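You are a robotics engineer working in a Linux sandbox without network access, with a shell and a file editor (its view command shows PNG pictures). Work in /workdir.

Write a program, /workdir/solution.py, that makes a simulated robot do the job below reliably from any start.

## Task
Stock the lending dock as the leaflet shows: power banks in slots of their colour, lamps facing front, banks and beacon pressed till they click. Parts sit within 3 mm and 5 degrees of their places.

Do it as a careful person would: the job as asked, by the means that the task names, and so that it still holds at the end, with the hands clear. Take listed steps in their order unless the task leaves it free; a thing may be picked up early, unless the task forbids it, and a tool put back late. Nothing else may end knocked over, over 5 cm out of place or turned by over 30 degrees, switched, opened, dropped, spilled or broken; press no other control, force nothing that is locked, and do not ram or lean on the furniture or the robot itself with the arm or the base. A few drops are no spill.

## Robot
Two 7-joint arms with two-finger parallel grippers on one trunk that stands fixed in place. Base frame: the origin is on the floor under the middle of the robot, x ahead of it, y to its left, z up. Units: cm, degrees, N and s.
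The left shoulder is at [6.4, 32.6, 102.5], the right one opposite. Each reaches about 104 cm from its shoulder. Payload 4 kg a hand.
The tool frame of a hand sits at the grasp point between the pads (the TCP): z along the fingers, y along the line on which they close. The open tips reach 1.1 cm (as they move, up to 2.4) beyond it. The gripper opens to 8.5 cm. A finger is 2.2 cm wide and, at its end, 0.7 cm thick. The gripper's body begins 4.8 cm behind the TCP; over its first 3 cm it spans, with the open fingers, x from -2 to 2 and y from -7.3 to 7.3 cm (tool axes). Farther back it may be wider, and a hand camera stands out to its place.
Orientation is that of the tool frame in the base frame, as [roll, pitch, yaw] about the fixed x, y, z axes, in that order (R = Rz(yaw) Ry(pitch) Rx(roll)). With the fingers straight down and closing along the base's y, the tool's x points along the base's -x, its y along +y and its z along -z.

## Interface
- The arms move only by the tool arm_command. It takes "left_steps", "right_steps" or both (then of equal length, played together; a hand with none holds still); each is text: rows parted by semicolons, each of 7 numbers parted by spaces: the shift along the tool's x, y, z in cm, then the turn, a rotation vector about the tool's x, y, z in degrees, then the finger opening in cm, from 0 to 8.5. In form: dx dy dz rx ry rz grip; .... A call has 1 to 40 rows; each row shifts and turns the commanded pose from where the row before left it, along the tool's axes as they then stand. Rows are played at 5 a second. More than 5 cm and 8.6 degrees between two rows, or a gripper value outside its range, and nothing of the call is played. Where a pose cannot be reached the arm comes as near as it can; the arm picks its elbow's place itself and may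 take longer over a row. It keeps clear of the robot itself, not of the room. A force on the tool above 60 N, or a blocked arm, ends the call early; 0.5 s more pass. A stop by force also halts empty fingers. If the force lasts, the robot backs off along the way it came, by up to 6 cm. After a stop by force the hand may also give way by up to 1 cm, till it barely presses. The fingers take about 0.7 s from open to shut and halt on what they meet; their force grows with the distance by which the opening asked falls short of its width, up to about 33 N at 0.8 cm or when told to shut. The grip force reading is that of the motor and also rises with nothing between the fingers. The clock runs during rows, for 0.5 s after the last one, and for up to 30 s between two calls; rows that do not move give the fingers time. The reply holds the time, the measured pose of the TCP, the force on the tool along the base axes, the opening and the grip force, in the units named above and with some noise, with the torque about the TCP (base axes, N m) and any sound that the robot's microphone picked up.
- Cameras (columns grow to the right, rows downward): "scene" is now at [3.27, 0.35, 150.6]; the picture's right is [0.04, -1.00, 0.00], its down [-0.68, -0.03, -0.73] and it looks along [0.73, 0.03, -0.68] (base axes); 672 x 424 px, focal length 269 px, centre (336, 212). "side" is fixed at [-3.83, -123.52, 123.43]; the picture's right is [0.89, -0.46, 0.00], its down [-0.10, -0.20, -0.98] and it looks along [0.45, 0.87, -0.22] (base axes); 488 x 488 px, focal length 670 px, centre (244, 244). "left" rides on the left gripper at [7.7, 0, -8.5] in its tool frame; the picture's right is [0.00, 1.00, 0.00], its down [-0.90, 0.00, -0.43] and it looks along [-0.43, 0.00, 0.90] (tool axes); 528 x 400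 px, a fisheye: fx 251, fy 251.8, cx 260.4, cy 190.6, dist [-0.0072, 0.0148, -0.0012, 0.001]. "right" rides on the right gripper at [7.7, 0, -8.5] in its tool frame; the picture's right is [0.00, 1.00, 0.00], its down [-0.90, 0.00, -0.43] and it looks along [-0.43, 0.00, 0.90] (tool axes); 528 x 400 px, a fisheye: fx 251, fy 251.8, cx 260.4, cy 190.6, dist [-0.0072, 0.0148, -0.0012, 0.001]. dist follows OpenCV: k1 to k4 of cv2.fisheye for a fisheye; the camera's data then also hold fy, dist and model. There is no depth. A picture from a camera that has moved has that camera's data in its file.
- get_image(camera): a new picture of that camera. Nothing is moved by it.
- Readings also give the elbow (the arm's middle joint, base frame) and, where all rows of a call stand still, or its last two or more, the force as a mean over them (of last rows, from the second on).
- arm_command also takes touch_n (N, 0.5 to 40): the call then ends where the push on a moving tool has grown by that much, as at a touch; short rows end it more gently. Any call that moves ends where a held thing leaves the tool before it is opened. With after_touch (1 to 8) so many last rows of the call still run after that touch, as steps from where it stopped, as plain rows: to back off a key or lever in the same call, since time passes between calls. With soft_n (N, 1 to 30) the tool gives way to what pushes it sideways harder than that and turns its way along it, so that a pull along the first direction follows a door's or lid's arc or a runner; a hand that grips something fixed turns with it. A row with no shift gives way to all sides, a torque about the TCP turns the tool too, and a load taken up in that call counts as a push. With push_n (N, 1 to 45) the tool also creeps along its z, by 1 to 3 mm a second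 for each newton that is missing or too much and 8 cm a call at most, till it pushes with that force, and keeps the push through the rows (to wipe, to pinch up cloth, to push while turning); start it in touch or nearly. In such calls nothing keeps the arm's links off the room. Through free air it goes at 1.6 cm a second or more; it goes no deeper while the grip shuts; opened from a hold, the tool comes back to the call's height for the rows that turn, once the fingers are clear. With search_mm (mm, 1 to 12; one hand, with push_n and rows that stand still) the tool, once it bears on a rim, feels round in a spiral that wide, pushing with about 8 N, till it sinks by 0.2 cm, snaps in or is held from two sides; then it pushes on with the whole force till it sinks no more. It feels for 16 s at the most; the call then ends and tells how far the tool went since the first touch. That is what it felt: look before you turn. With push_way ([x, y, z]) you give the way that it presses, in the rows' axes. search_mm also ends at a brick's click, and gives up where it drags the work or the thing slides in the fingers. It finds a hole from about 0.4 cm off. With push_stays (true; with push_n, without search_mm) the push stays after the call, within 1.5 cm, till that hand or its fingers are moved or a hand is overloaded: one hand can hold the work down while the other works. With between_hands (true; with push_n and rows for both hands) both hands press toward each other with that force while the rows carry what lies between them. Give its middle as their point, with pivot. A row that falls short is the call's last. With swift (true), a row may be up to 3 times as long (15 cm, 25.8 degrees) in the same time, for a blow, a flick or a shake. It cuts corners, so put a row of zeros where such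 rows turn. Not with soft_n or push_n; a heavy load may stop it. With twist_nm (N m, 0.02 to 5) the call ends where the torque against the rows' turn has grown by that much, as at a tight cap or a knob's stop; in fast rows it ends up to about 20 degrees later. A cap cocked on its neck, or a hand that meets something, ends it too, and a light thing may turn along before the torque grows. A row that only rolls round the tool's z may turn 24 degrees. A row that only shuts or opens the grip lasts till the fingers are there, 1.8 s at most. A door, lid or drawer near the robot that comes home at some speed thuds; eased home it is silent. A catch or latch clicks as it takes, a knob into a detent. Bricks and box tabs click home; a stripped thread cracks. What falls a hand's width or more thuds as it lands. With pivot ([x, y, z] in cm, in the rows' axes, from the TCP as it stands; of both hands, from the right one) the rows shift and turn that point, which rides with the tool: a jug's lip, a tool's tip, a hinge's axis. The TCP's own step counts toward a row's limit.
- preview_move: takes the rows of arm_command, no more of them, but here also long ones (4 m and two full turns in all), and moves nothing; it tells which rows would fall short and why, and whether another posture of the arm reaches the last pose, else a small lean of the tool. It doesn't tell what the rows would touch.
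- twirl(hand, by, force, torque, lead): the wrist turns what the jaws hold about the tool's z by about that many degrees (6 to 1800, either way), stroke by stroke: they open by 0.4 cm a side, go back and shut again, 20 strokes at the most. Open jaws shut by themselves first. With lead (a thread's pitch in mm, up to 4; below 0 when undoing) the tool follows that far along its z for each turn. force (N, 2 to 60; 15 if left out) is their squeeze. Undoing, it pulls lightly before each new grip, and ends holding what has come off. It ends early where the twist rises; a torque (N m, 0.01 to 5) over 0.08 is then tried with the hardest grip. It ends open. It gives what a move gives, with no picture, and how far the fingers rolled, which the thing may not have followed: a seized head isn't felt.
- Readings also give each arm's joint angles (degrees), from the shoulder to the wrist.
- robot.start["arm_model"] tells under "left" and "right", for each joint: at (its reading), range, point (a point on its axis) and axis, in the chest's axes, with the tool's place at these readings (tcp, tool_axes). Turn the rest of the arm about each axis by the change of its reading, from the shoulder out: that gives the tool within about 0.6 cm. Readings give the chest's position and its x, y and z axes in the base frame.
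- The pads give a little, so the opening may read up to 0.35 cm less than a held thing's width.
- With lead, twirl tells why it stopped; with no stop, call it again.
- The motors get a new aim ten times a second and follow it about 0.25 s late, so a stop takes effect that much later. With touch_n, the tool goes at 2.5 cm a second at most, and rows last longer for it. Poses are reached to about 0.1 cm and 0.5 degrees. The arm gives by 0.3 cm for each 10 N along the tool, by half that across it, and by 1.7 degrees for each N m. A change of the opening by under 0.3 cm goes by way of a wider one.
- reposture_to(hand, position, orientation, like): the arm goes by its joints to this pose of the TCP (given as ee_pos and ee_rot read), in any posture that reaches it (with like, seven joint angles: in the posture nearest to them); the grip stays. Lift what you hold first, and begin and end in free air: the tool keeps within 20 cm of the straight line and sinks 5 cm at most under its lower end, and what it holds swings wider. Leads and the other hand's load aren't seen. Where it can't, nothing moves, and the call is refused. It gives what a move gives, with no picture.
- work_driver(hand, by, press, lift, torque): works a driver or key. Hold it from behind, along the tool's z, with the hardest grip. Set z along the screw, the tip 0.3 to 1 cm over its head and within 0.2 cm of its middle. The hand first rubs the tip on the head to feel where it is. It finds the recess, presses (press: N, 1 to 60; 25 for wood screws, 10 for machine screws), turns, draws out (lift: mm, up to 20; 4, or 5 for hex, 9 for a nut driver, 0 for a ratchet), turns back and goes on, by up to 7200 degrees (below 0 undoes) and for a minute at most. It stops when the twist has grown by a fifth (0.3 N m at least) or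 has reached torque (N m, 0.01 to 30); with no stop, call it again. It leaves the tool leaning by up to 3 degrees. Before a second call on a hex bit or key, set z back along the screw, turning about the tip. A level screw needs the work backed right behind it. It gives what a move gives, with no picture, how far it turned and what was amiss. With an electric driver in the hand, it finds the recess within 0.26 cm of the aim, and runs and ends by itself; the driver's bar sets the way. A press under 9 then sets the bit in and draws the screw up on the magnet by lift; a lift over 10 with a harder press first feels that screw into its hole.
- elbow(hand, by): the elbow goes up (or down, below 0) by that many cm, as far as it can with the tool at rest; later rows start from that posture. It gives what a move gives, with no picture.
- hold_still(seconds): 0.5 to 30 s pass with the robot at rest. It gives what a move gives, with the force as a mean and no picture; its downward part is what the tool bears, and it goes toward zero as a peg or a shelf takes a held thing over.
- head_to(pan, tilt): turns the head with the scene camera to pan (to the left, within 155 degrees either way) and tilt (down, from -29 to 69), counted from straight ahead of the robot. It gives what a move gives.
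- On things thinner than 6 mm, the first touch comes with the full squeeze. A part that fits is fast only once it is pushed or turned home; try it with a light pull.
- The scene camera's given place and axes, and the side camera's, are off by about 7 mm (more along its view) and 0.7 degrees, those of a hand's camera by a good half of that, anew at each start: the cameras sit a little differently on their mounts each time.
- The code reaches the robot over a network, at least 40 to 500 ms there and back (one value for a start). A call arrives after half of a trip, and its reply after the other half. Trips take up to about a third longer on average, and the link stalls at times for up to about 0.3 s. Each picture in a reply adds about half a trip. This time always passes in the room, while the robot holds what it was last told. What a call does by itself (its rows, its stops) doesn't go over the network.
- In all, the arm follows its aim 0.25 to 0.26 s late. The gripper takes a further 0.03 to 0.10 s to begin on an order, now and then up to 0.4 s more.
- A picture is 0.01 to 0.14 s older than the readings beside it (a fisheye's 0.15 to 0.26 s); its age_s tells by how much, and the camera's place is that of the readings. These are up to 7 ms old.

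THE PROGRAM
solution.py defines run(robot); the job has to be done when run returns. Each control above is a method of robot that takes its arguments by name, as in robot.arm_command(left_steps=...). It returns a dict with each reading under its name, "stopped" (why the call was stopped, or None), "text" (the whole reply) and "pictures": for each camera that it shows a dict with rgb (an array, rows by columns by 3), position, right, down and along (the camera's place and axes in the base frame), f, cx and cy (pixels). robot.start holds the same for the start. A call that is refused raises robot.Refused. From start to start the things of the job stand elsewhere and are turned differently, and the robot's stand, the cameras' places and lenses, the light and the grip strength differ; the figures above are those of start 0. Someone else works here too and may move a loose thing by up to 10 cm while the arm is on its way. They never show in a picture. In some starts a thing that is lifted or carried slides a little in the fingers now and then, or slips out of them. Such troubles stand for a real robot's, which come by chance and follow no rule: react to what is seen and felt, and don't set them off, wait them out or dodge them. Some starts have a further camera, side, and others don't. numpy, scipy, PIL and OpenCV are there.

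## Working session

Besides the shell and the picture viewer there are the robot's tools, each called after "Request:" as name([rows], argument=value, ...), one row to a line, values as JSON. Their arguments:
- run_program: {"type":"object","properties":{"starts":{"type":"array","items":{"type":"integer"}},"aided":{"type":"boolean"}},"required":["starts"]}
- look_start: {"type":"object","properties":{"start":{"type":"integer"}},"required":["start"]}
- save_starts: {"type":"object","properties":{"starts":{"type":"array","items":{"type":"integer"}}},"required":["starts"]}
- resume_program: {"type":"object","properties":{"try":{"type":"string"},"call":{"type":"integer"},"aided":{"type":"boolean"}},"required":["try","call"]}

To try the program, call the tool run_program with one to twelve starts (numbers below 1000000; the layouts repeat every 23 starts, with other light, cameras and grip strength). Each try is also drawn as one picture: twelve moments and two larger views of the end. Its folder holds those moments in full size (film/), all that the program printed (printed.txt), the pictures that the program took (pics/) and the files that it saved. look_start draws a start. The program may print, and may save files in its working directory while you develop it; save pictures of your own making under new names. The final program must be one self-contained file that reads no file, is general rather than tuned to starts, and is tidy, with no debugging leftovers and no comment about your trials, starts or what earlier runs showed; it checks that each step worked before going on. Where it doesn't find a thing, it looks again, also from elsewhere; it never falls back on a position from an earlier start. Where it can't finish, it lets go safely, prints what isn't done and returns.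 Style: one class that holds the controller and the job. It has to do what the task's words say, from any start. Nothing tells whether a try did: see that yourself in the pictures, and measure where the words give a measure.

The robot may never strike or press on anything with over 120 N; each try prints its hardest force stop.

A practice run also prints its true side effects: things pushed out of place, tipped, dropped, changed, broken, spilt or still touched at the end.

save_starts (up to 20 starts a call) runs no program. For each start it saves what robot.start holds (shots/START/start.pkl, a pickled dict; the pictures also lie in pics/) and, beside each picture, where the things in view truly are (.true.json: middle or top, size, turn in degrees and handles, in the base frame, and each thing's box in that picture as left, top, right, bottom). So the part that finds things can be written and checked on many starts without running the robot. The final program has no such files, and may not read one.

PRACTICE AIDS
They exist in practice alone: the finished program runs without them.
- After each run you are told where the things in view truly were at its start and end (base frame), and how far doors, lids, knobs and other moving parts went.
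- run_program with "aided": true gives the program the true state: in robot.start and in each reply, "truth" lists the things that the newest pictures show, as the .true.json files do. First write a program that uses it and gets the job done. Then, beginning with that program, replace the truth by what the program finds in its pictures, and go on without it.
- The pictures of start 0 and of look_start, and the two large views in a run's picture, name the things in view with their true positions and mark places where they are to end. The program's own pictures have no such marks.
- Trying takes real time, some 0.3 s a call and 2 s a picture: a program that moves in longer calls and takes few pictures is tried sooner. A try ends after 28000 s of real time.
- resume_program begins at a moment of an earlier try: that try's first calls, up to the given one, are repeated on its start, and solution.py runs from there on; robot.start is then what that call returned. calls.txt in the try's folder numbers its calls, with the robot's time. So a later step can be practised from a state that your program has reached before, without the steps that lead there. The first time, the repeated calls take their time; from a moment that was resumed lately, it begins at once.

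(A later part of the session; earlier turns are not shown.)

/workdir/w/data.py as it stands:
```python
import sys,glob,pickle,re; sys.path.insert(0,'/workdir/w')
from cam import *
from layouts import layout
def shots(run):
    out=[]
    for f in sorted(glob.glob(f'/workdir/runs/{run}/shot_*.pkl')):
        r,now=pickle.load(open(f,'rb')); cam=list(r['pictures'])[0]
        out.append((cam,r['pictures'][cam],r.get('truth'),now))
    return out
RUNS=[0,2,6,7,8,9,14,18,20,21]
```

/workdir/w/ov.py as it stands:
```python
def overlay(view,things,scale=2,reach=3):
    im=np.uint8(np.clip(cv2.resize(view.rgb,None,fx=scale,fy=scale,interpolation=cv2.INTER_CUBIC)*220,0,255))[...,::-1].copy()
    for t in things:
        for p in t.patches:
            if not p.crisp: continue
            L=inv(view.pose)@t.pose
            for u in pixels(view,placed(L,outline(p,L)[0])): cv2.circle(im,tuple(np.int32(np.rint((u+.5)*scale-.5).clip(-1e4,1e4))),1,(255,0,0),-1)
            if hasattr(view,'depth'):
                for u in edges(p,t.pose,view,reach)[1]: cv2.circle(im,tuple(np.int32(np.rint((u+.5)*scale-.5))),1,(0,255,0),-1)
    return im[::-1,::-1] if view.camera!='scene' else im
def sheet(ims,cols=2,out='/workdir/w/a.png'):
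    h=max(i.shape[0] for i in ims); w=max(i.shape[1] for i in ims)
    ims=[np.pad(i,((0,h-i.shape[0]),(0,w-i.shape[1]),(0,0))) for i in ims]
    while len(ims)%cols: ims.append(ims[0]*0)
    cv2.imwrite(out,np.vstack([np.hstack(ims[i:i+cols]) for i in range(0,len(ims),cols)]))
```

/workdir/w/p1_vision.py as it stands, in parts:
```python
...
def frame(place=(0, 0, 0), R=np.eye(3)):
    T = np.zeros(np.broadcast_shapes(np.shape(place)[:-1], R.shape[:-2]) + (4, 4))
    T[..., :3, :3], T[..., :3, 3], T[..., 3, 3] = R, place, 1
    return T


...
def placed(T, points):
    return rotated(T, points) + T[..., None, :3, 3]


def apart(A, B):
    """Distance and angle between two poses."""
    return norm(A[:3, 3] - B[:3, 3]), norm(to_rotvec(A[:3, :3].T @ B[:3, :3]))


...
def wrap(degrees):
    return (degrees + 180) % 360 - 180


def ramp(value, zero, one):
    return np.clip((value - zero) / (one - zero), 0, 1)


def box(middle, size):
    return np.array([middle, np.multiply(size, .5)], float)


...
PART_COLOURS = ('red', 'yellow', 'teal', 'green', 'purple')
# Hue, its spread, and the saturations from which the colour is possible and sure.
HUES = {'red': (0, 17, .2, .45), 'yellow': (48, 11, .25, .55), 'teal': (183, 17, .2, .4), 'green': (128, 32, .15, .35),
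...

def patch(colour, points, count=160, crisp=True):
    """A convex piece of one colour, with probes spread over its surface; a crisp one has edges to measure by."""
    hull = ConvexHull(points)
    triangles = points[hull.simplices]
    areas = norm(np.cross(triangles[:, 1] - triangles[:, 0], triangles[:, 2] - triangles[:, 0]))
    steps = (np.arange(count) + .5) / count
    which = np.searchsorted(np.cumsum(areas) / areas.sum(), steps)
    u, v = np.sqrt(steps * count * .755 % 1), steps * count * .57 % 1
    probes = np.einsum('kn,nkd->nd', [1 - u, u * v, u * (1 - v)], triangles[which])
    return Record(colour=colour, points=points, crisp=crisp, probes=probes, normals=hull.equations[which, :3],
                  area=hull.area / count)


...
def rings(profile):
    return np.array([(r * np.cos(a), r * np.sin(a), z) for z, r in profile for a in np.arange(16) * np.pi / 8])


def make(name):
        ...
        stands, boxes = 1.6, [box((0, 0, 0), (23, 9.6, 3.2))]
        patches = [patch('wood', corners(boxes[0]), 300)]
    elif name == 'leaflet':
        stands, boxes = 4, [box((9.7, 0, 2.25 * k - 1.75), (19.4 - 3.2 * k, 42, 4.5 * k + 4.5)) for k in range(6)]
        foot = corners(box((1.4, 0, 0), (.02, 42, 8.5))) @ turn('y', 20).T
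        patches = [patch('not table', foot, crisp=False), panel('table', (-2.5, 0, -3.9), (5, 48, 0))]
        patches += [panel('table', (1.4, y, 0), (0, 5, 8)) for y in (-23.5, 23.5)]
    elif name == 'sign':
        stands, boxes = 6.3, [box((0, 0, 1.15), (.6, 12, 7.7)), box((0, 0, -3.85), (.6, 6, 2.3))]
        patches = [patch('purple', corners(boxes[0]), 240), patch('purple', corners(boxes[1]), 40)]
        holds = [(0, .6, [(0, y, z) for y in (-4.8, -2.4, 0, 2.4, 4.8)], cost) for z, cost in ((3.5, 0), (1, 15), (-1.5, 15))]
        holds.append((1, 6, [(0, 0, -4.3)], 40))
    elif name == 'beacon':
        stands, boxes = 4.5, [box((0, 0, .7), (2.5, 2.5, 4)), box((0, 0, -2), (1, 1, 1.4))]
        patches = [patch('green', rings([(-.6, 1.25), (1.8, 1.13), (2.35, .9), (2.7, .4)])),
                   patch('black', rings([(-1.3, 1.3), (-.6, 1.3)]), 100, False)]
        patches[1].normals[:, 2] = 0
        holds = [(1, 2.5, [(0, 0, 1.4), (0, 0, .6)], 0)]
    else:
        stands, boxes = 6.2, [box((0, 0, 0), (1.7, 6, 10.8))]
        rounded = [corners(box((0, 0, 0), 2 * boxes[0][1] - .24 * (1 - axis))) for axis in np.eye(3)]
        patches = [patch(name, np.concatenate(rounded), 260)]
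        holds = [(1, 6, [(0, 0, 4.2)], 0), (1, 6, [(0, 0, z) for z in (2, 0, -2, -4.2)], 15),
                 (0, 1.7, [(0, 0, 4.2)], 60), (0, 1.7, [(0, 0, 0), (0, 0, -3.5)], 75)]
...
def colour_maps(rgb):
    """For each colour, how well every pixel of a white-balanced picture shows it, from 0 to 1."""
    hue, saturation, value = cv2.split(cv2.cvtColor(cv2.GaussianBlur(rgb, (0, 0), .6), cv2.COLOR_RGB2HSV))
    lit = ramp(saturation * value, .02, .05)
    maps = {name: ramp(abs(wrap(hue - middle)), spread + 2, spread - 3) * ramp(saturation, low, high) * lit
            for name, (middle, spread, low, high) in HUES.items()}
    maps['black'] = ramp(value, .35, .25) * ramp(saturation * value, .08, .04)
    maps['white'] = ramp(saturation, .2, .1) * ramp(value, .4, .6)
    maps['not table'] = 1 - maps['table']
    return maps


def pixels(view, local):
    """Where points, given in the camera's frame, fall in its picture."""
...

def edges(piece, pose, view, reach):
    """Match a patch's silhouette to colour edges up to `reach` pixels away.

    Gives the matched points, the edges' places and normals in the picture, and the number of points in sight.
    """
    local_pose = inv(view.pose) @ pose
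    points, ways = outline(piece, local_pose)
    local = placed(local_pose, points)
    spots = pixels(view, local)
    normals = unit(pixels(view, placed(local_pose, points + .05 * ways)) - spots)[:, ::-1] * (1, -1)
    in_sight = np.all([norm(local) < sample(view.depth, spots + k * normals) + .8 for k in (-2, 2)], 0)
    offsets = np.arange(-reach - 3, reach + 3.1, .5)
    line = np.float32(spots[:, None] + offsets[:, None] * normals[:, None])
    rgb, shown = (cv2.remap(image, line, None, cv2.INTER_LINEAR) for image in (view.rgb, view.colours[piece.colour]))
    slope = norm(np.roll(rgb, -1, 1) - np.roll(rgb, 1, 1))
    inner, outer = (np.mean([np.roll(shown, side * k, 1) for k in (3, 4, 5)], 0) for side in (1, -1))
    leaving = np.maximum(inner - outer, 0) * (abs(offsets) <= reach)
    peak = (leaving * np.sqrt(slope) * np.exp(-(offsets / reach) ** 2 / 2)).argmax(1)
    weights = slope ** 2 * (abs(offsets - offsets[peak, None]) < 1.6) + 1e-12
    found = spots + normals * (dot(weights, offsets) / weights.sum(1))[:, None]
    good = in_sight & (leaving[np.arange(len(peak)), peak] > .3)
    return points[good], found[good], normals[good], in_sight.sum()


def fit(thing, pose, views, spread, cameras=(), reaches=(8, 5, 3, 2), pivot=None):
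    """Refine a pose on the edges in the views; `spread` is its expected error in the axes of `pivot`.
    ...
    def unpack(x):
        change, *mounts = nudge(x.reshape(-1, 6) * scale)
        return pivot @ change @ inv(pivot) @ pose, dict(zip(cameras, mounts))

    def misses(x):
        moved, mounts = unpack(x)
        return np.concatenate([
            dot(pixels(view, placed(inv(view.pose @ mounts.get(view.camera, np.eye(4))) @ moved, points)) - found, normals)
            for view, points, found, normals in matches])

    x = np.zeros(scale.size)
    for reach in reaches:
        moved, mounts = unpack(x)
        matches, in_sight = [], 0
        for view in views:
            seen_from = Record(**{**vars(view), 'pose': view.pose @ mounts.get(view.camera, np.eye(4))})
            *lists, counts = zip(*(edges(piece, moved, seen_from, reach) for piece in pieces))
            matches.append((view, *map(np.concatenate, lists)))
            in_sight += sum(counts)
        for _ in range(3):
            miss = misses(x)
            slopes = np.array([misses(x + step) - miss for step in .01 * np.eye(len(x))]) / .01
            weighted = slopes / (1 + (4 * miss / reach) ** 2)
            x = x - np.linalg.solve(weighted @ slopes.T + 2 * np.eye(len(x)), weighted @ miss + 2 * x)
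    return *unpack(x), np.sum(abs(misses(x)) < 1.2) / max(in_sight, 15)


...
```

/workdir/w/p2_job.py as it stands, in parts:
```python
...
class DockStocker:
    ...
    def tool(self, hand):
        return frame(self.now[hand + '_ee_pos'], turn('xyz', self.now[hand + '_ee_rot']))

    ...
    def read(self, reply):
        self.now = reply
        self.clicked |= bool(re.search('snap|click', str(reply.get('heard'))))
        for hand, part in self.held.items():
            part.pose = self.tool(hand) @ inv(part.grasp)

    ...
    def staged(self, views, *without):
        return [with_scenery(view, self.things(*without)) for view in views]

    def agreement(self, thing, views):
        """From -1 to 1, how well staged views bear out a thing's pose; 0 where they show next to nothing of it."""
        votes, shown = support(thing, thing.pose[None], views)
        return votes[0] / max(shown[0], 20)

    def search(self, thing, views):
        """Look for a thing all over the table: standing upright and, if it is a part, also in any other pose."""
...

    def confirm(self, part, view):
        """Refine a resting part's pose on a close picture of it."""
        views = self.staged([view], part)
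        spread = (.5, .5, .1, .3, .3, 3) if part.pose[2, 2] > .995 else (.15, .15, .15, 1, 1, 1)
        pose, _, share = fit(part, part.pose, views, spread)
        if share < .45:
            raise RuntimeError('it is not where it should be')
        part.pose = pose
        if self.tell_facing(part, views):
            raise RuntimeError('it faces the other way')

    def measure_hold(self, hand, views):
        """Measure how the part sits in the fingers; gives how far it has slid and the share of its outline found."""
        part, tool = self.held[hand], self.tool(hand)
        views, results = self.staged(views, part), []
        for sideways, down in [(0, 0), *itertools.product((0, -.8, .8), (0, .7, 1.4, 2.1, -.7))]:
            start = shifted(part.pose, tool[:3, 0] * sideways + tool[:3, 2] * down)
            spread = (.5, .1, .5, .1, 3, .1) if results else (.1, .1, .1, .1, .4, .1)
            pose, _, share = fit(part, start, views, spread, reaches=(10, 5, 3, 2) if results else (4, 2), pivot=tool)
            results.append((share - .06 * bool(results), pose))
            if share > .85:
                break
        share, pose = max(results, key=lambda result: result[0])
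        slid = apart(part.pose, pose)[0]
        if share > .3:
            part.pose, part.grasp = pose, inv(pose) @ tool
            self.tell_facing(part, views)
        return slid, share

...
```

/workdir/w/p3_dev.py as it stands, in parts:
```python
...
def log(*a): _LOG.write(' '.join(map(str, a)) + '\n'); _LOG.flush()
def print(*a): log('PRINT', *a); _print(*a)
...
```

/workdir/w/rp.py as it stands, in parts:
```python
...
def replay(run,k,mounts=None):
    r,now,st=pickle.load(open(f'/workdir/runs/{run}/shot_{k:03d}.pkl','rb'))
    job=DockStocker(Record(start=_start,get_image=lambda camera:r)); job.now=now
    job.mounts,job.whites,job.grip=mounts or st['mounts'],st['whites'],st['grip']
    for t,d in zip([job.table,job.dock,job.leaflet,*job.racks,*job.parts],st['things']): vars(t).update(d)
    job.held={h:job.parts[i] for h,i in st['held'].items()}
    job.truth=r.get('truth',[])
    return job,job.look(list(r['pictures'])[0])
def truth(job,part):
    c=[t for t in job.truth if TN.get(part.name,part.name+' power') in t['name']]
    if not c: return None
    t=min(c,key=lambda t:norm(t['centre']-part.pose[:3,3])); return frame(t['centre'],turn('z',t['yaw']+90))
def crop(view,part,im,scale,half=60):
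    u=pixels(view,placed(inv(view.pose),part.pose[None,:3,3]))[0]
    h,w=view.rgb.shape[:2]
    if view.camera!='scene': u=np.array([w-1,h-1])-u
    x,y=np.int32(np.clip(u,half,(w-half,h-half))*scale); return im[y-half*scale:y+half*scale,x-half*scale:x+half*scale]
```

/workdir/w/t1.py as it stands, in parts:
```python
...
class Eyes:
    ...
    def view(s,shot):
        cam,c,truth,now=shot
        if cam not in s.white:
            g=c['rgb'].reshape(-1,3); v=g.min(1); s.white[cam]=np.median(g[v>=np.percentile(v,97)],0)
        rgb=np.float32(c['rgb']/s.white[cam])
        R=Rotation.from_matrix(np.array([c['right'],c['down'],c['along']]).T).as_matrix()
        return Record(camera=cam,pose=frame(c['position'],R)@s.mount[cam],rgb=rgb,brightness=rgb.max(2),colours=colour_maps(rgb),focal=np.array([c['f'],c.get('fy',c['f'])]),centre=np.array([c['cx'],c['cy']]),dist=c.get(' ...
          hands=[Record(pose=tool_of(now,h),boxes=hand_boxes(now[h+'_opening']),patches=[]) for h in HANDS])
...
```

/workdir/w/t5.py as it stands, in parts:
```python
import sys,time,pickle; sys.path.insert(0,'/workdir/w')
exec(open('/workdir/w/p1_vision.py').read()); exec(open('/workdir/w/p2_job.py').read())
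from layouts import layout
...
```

```bash
cd /workdir/w && cat > t6.py <<'E'
from rp import *
ims=[]
for k,i in ((18,2),(57,7),(59,7),(60,7),(61,7),(56,7)):
    job,v=replay('011_start6',k); p=job.parts[i]
    if k in (57,59,60,61): p.pose=frame((76.5,-8,84.2))
    v=job.staged([v],p)[0]; print(k,job.agreement(p,[v]),fit(p,p.pose,[v],(.5,.5,.1,.3,.3,3))[2])
    ims.append(crop(v,p,overlay(v,[p],2),2,95)); m=np.uint8(v.colours[p.name]*255)
    ims.append(crop(v,p,cv2.resize(np.dstack([m]*3),None,fx=2,fy=2)[::-1,::-1],2,95))
sheet(ims,4)
E
python3 t6.py
```

```text
18 -0.2654503197479096 0.37662337662337664
57 -0.3277382387162813 0.3282442748091603Traceback (most recent call last):
  File "/workdir/w/t6.py", line 7, in <module>
    ims.append(crop(v,p,overlay(v,[p],2),2,95)); m=np.uint8(v.colours[p.name]*255)
                                                            ~~~~~~~~~^^^^^^^^
KeyError: 'sign'
```

View /workdir/w/a.png

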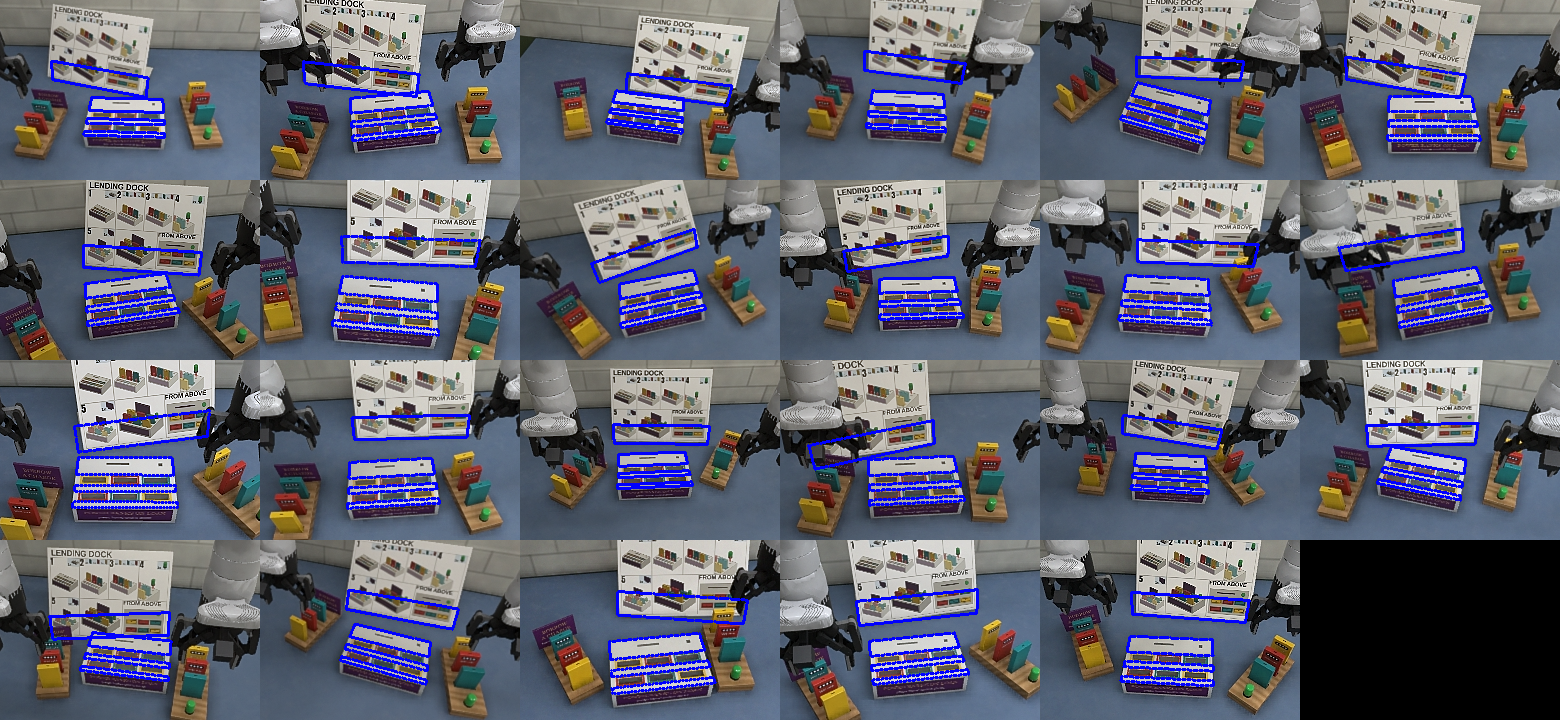

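```bash
cd /workdir/w && sed -i 's/v.colours\[p.name\]/v.colours[p.patches[0].colour]/' t6.py && python3 t6.py
```

```text
18 -0.2654503197479096 0.37662337662337664
57 -0.3277382387162813 0.3282442748091603
59 0.8056619660458388 0.7253521126760564
60 0.7871767974236765 0.6357142857142857
61 0.33888901248241315 0.7304964539007093
56 0.7720287803444694 0.6888888888888889
```

View /workdir/w/a.png

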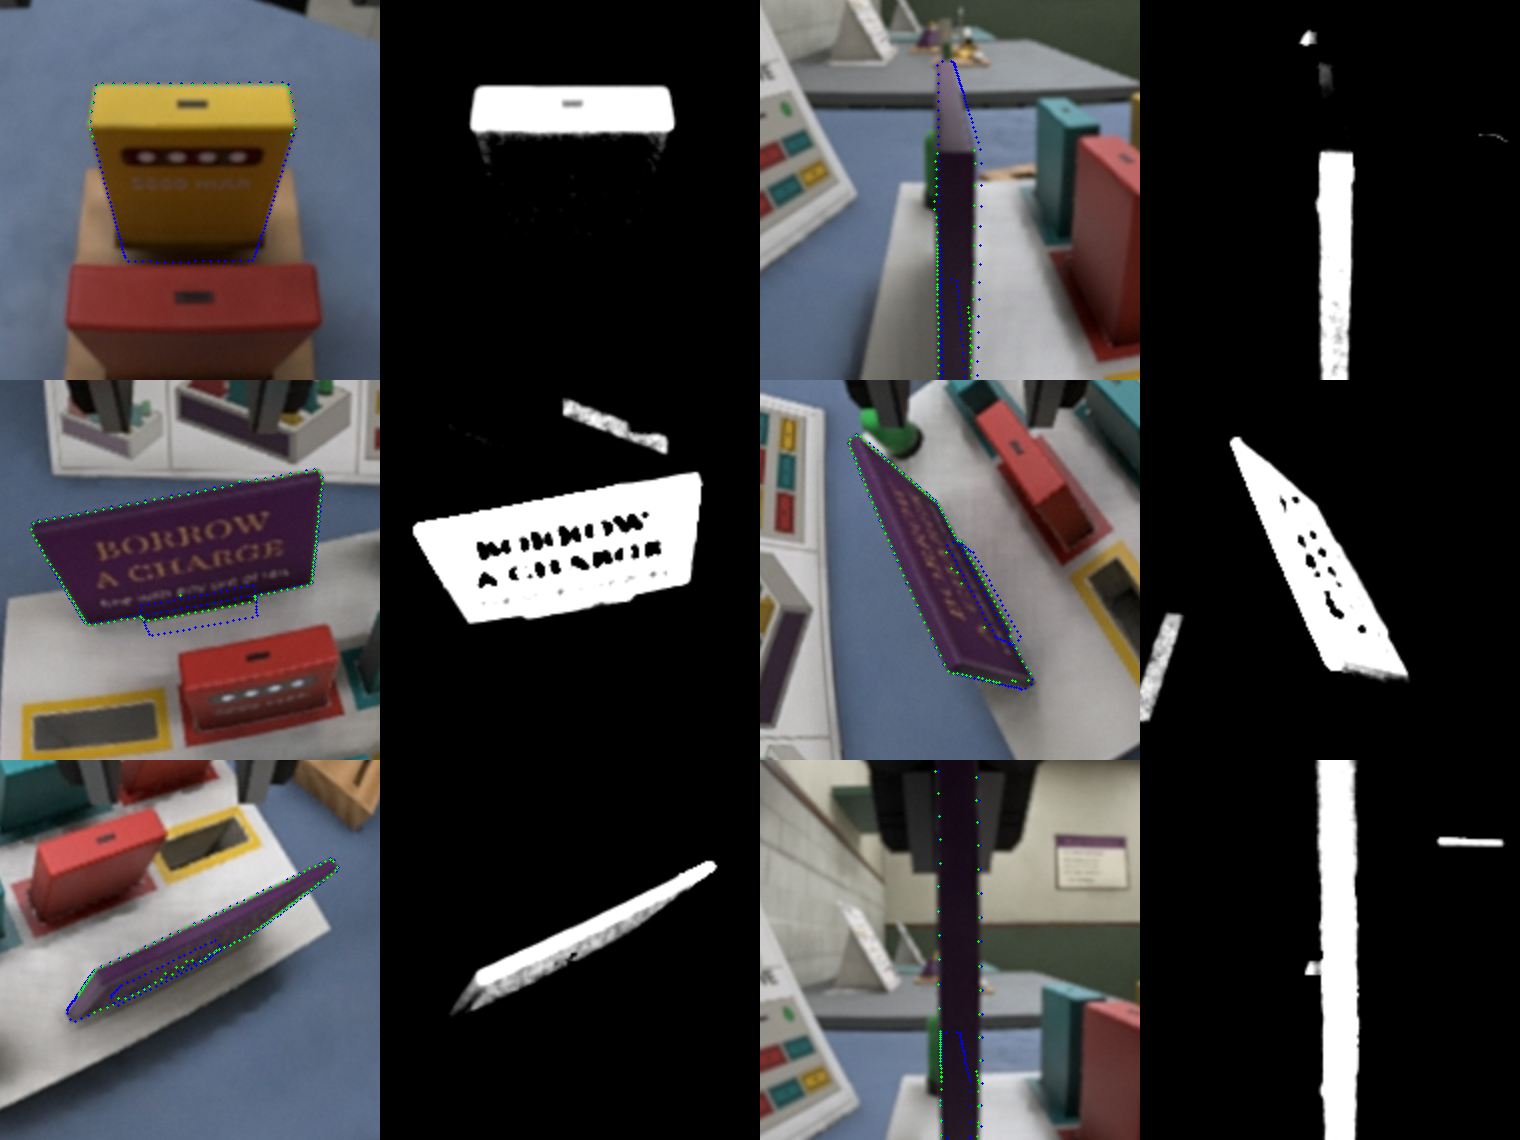

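```bash
cd /workdir/w && cat > t6.py <<'E'
from rp import *
ims=[]
for run,k in (('011_start6',48),('011_start6',52),('011_start6',50),('011_start6',51),('011_start14',30),('011_start14',34),('011_start14',32),('011_start14',33)):
    job,v=replay(run,k); p=job.parts[6]; T=truth(job,p)
    if T is not None: p.pose=T
    else: print('no truth',run,k)
    v=job.staged([v],p)[0]; p.patches[1].crisp=True
    ims.append(crop(v,p,overlay(v,[p],5),5,38))
sheet(ims,4)
job,v=replay('011_start6',18)
hsv=cv2.cvtColor(cv2.GaussianBlur(v.rgb,(0,0),.6),cv2.COLOR_RGB2HSV); p=job.parts[2]
for q in ((-.85,0,5.4),(-.85,2,2),(-.85,2,0),(-.85,2,-2),(-2,3.8,-3),(2,3.8,-3)):
    u=np.int32(pixels(v,placed(inv(v.pose)@p.pose,np.array([q],float)))[0]); print(q,hsv[u[1]-1:u[1]+2,u[0]-1:u[0]+2].mean((0,1)))
E
python3 t6.py; cat cls.py | head -30
```

```text
(-0.85, 0, 5.4) [44.06  0.76  0.72]
(-0.85, 2, 2) [29.65  0.66  0.4 ]
(-0.85, 2, 0) [33.9   0.89  0.37]
(-0.85, 2, -2) [34.37  0.91  0.32]
(-2, 3.8, -3) [6.48 0.61 0.6 ]
(2, 3.8, -3) [33.11  0.66  0.49]
import sys; sys.path.insert(0,'/workdir/w')
from data import *
import numpy as np, cv2
def wrap(a): return (a+180)%360-180
COLOURS = {  # hue, its spread, least and most saturation, least brightness
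    'red': (0, 16, .48, 1, .12), 'yellow': (47, 11, .6, 1, .2), 'teal': (184, 15, .42, 1, .08),
    'green': (128, 30, .35, 1, .08), 'purple': (300, 35, .25, 1, .07), 'wood': (29, 10, .25, .6, .15),
    'table': (217, 14, .15, .5, .15), 'white': (0, 180, 0, .15, .5)}
SHOW={'red':(255,0,0),'yellow':(255,255,0),'teal':(0,255,255),'green':(0,255,0),'purple':(255,0,255),'wood':(160,100,30),'table':(40,40,160),'white':(255,255,255)}
def white_of(rgb):
    g=rgb.reshape(-1,3).astype(float); v=g.min(1); return np.median(g[v>=np.percentile(v,97)],0)
def classify(rgb,white):
    h,s,v=cv2.split(cv2.cvtColor(np.float32(cv2.GaussianBlur(rgb,(0,0),0.6)/white),cv2.COLOR_RGB2HSV))
    return {n:(abs(wrap(h-a))<=b)&(s>=s0)&(s<=s1)&(v>=v0) for n,(a,b,s0,s1,v0) in COLOURS.items()}
if __name__=='__main__':
    ims=[]
    for s,i in eval(sys.argv[1]):
        sh=shots(f'008_start{s}'); cam,c,_,_=sh[i]
        w=white_of([x for x in sh if x[0]==cam][0][1]['rgb'])
        m=classify(c['rgb'],w); im=np.zeros_like(c['rgb'])
        for n in m: im[m[n]]=SHOW[n]
        if cam!='scene': im=im[::-1,::-1]
        else: im=im[12:412,72:600]
        ims.append(im)
    cv2.imwrite('w/a.png',np.vstack([np.hstack(ims[i:i+3]) for i in range(0,len(ims),3)])[...,::-1])
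```

View /workdir/w/a.png

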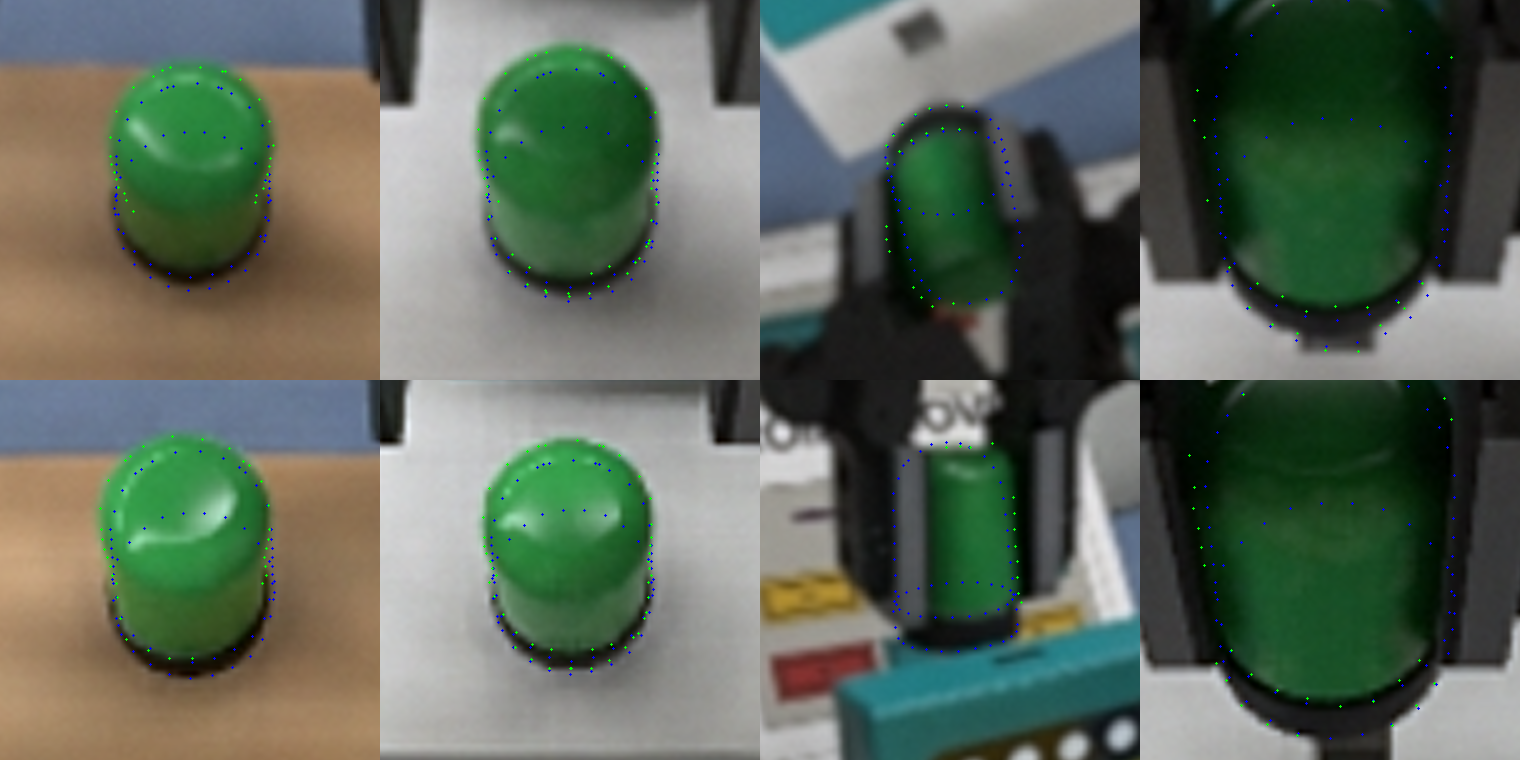

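```bash
cd /workdir/w && python3 - <<'E'
s=open('p1_vision.py').read()
s=s.replace("rings([(-.6, 1.25), (1.8, 1.13), (2.35, .9), (2.7, .4)])","rings([(-.7, 1.2), (2.15, 1.2), (2.5, 1.07), (2.7, .7)])")
s=s.replace("rings([(-1.3, 1.3), (-.6, 1.3)])","rings([(-1.3, 1.3), (-.7, 1.3)])")
a=s.index("# Hue, its spread"); b=s.index("def patch(")
s=s[:a]+'''# Hue, its spread, and the saturations from which the colour is possible and sure. Shaded yellow turns orange.
HUES = [('red', 0, 17, .2, .45), ('yellow', 48, 11, .25, .55), ('yellow', 38, 11, .68, .8), ('teal', 183, 17, .2, .4),
        ('green', 118, 42, .15, .35), ('purple', 296, 44, .1, .25), ('wood', 29, 11, .15, .3), ('table', 217, 15, .08, .18)]


'''+s[b:]
s=s.replace('''    maps = {name: ramp(abs(wrap(hue - middle)), spread + 2, spread - 3) * ramp(saturation, low, high) * lit
            for name, (middle, spread, low, high) in HUES.items()}
''','''    maps = {}
    for name, middle, spread, low, high in HUES:
        shown = ramp(abs(wrap(hue - middle)), spread + 2, spread - 3) * ramp(saturation, low, high) * lit
        maps[name] = np.maximum(shown, maps.get(name, 0))
''')
s=s.replace("[box((0, 0, 1.15), (.6, 12, 7.7)), box((0, 0, -3.85), (.6, 6, 2.3))]","[box((0, 0, 1.15), (.6, 12, 7.7)), box((0, 0, -3.5), (.6, 6, 3))]")
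s=s.replace('''def edges(piece, pose, view, reach):''','''def edges(piece, pieces, pose, view, reach):''')
s=s.replace('''for k in (-2, 2)], 0)
''','''for k in (-2, 2)], 0)
    for twin in (other for other in pieces if other.colour == piece.colour and other is not piece):
        shadow = ConvexHull([(0, 0, 0), *3 * placed(local_pose, twin.points)], qhull_options='QJ').equations
        in_sight &= (local @ shadow[:, :3].T + shadow[:, 3]).max(1) > -.03
''')
s=s.replace("edges(piece, moved, seen_from, reach)","edges(piece, pieces, moved, seen_from, reach)")
s=s.replace('''    return *unpack(x), np.sum(abs(misses(x)) < 1.2) / max(in_sight, 15)''','''    close = np.concatenate([np.full(len(points), max(1.2, .08 * view.focal[0] / apart(view.pose, pose)[0]))
                            for view, points, *_ in matches])
    return *unpack(x), np.sum(abs(misses(x)) < close) / max(in_sight, 15)''')
open('p1_vision.py','w').write(s)
s=open('ov.py').read().replace("edges(p,t.pose","edges(p,t.patches,t.pose"); open('ov.py','w').write(s)
E
python3 t6.py > /dev/null; cat > t8.py <<'E'
# replay every confirm / measure_hold of the given runs against the truth
from rp import *
for run in sys.argv[1:]:
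    L=open(f'/workdir/runs/{run}/log.txt').read().split('\n'); pics=[]; cur=None
    for l in L:
        m=re.match(r'\s+pic (\d+)',l)
        if m: pics.append(int(m[1])); continue
        if 'confirm(' in l or 'not where it should' in l:
            job,v=replay(run,pics[-1]); name=re.search('red|yellow|teal|sign|beacon',l)[0]
            p=min((p for p in job.parts if p.name==name and p.pose is not None),key=lambda p:apart(p.pose,job.tool(v.camera))[0])
            vs=job.staged([v],p); T=truth(job,p); pose,_,share=fit(p,p.pose,vs,(.5,.5,.1,.3,.3,3)); p.pose=pose
            print(f'c{pics[-1]} {name} sh {share:.2f} ag {job.agreement(p,vs):.2f}',(pose-T)[:3,3] if T is not None else '')
        if 'measure_hold' in l:
            n=int(re.search(r'(\d) views',l)[1]); job,v=replay(run,pics[-1]); vs=[v]+([replay(run,pics[-2])[1]] if n==2 else [])
            h,p=list(job.held.items())[0]; T=truth(job,p); r=job.measure_hold(h,vs)
            print(f'   m{pics[-1]} {p.name} {n} slid {r[0]:.2f} sh {r[1]:.2f}',(p.pose-T)[:3,3] if T is not None else '')
E
python3 t8.py 011_start6 011_start14 | paste - - | cut -c1-150
```

```text
c12 teal sh 0.75 ag 0.26 [ 0.03 -0.07  0.01]	   m13 teal 1 slid 0.04 sh 0.87 [-0.07 -0.02 -0.02]
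c14 teal sh 0.75 ag 0.47 [-0.11  0.04  0.03]	c15 red sh 0.96 ag 0.91 [-0.   -0.07  0.06]
   m16 red 1 slid 0.08 sh 0.90 [-0.   -0.03  0.09]	c17 red sh 0.86 ag 0.35 [-0.05 -0.07  0.02]
c18 yellow sh 0.90 ag 0.78 [-0.02 -0.08  0.03]	c23 yellow sh 0.92 ag 0.81 [-0.05 -0.06 -0.01]
c28 yellow sh 0.92 ag 0.78 [-0.01 -0.09  0.04]	c33 yellow sh 0.92 ag 0.80 [-0.06 -0.11  0.09]
c38 yellow sh 0.94 ag 0.78 [-0.01 -0.11  0.01]	c39 yellow sh 0.89 ag 0.99 [-0.02 -0.12  0.07]
   m40 yellow 1 slid 0.06 sh 0.96 [-0.05 -0.06  0.04]	c41 yellow sh 0.79 ag 0.48 [-0.03 -0.04  0.06]
c42 teal sh 1.00 ag 0.86 [0.15 0.02 0.  ]	   m43 teal 1 slid 0.11 sh 0.80 [ 0.09 -0.1   0.1 ]
c44 teal sh 0.69 ag 0.48 [ 0.14 -0.04  0.08]	c45 red sh 0.93 ag 0.93 [ 0.14 -0.06 -0.01]
   m46 red 1 slid 0.12 sh 0.86 [ 0.05 -0.01  0.09]	c47 red sh 0.63 ag 0.50 [ 0.14 -0.05  0.12]
c48 beacon sh 0.95 ag 0.89 [-0.04 -0.04  0.13]	   m51 beacon 2 slid 0.15 sh 0.79 [-0.12 -0.07  0.09]
c52 beacon sh 0.97 ag 0.89 [-0.04 -0.06  0.15]	c53 sign sh 0.87 ag 0.75 [ 0.12 -0.09 -0.12]
   m56 sign 2 slid 0.15 sh 0.92 [ 0.05  0.06 -0.1 ]	c57 sign sh 0.55 ag 0.17 [ 0.09 -0.12  0.02]
c62 sign sh 0.97 ag 0.79 [-0.01  0.24  1.  ]	   m64 sign 2 slid 0.10 sh 0.69 [ 0.03 -1.04  0.11]
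   m67 sign 2 slid 0.09 sh 0.47 [ 0.07 -0.09 -0.98]	   m70 sign 2 slid 1.33 sh 0.53 [ 0.09  0.09 -0.1 ]
   m73 sign 2 slid 0.03 sh 0.57 [ 0.09  0.07 -0.09]	   m76 sign 2 slid 0.03 sh 0.59 [ 0.06  0.07 -0.16]
c12 teal sh 0.95 ag 0.84 [-0.04 -0.04 -0.07]	   m13 teal 1 slid 0.09 sh 0.93 [-0.02 -0.03 -0.06]
c14 teal sh 0.90 ag 0.34 [ 0.01 -0.03  0.04]	c15 red sh 0.95 ag 0.87 [ 0.05 -0.04 -0.04]
   m16 red 1 slid 0.10 sh 0.86 [-0.06  0.03 -0.01]	c17 red sh 0.67 ag 0.43 [-0.03  0.03 -0.01]
c18 yellow sh 0.95 ag 0.90 [-0.13 -0.02 -0.07]	   m19 yellow 1 slid 0.16 sh 0.95 [ 0.01 -0.06 -0.03]
c20 yellow sh 0.69 ag 0.48 [ 0.02 -0.12  0.02]	c21 yellow sh 0.95 ag 0.96 [ 0.04 -0.01 -0.03]
   m22 yellow 1 slid 0.07 sh 0.89 [-0.03  0.03  0.  ]	c23 yellow sh 0.66 ag 0.52 [ 0.01  0.03 -0.03]
c24 teal sh 0.83 ag 0.79 [-0.14  0.03 -0.04]	   m25 teal 1 slid 0.08 sh 0.94 [-0.06 -0.06  0.01]
c26 teal sh 0.91 ag 0.45 [-0.09 -0.02  0.02]	c27 red sh 0.92 ag 0.99 [-0.08 -0.08 -0.06]
   m28 red 1 slid 0.14 sh 0.92 [-0.11 -0.03  0.08]	c29 red sh 0.86 ag 0.47 [-0.06 -0.05  0.04]
c30 beacon sh 0.97 ag 0.90 [-0.01 -0.09  0.08]	   m33 beacon 2 slid 0.18 sh 0.90 [-0.09 -0.09 -0.06]
c34 beacon sh 1.00 ag 0.90 [-0.04 -0.03  0.11]	c35 sign sh 0.99 ag 0.97 [-0.02 -0.02 -0.08]
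   m38 sign 2 slid 0.06 sh 0.79 [-0.01 -0.03 -0.04]	c39 sign sh 0.98 ag 0.90 [-0.06 -0.1   0.11]
```

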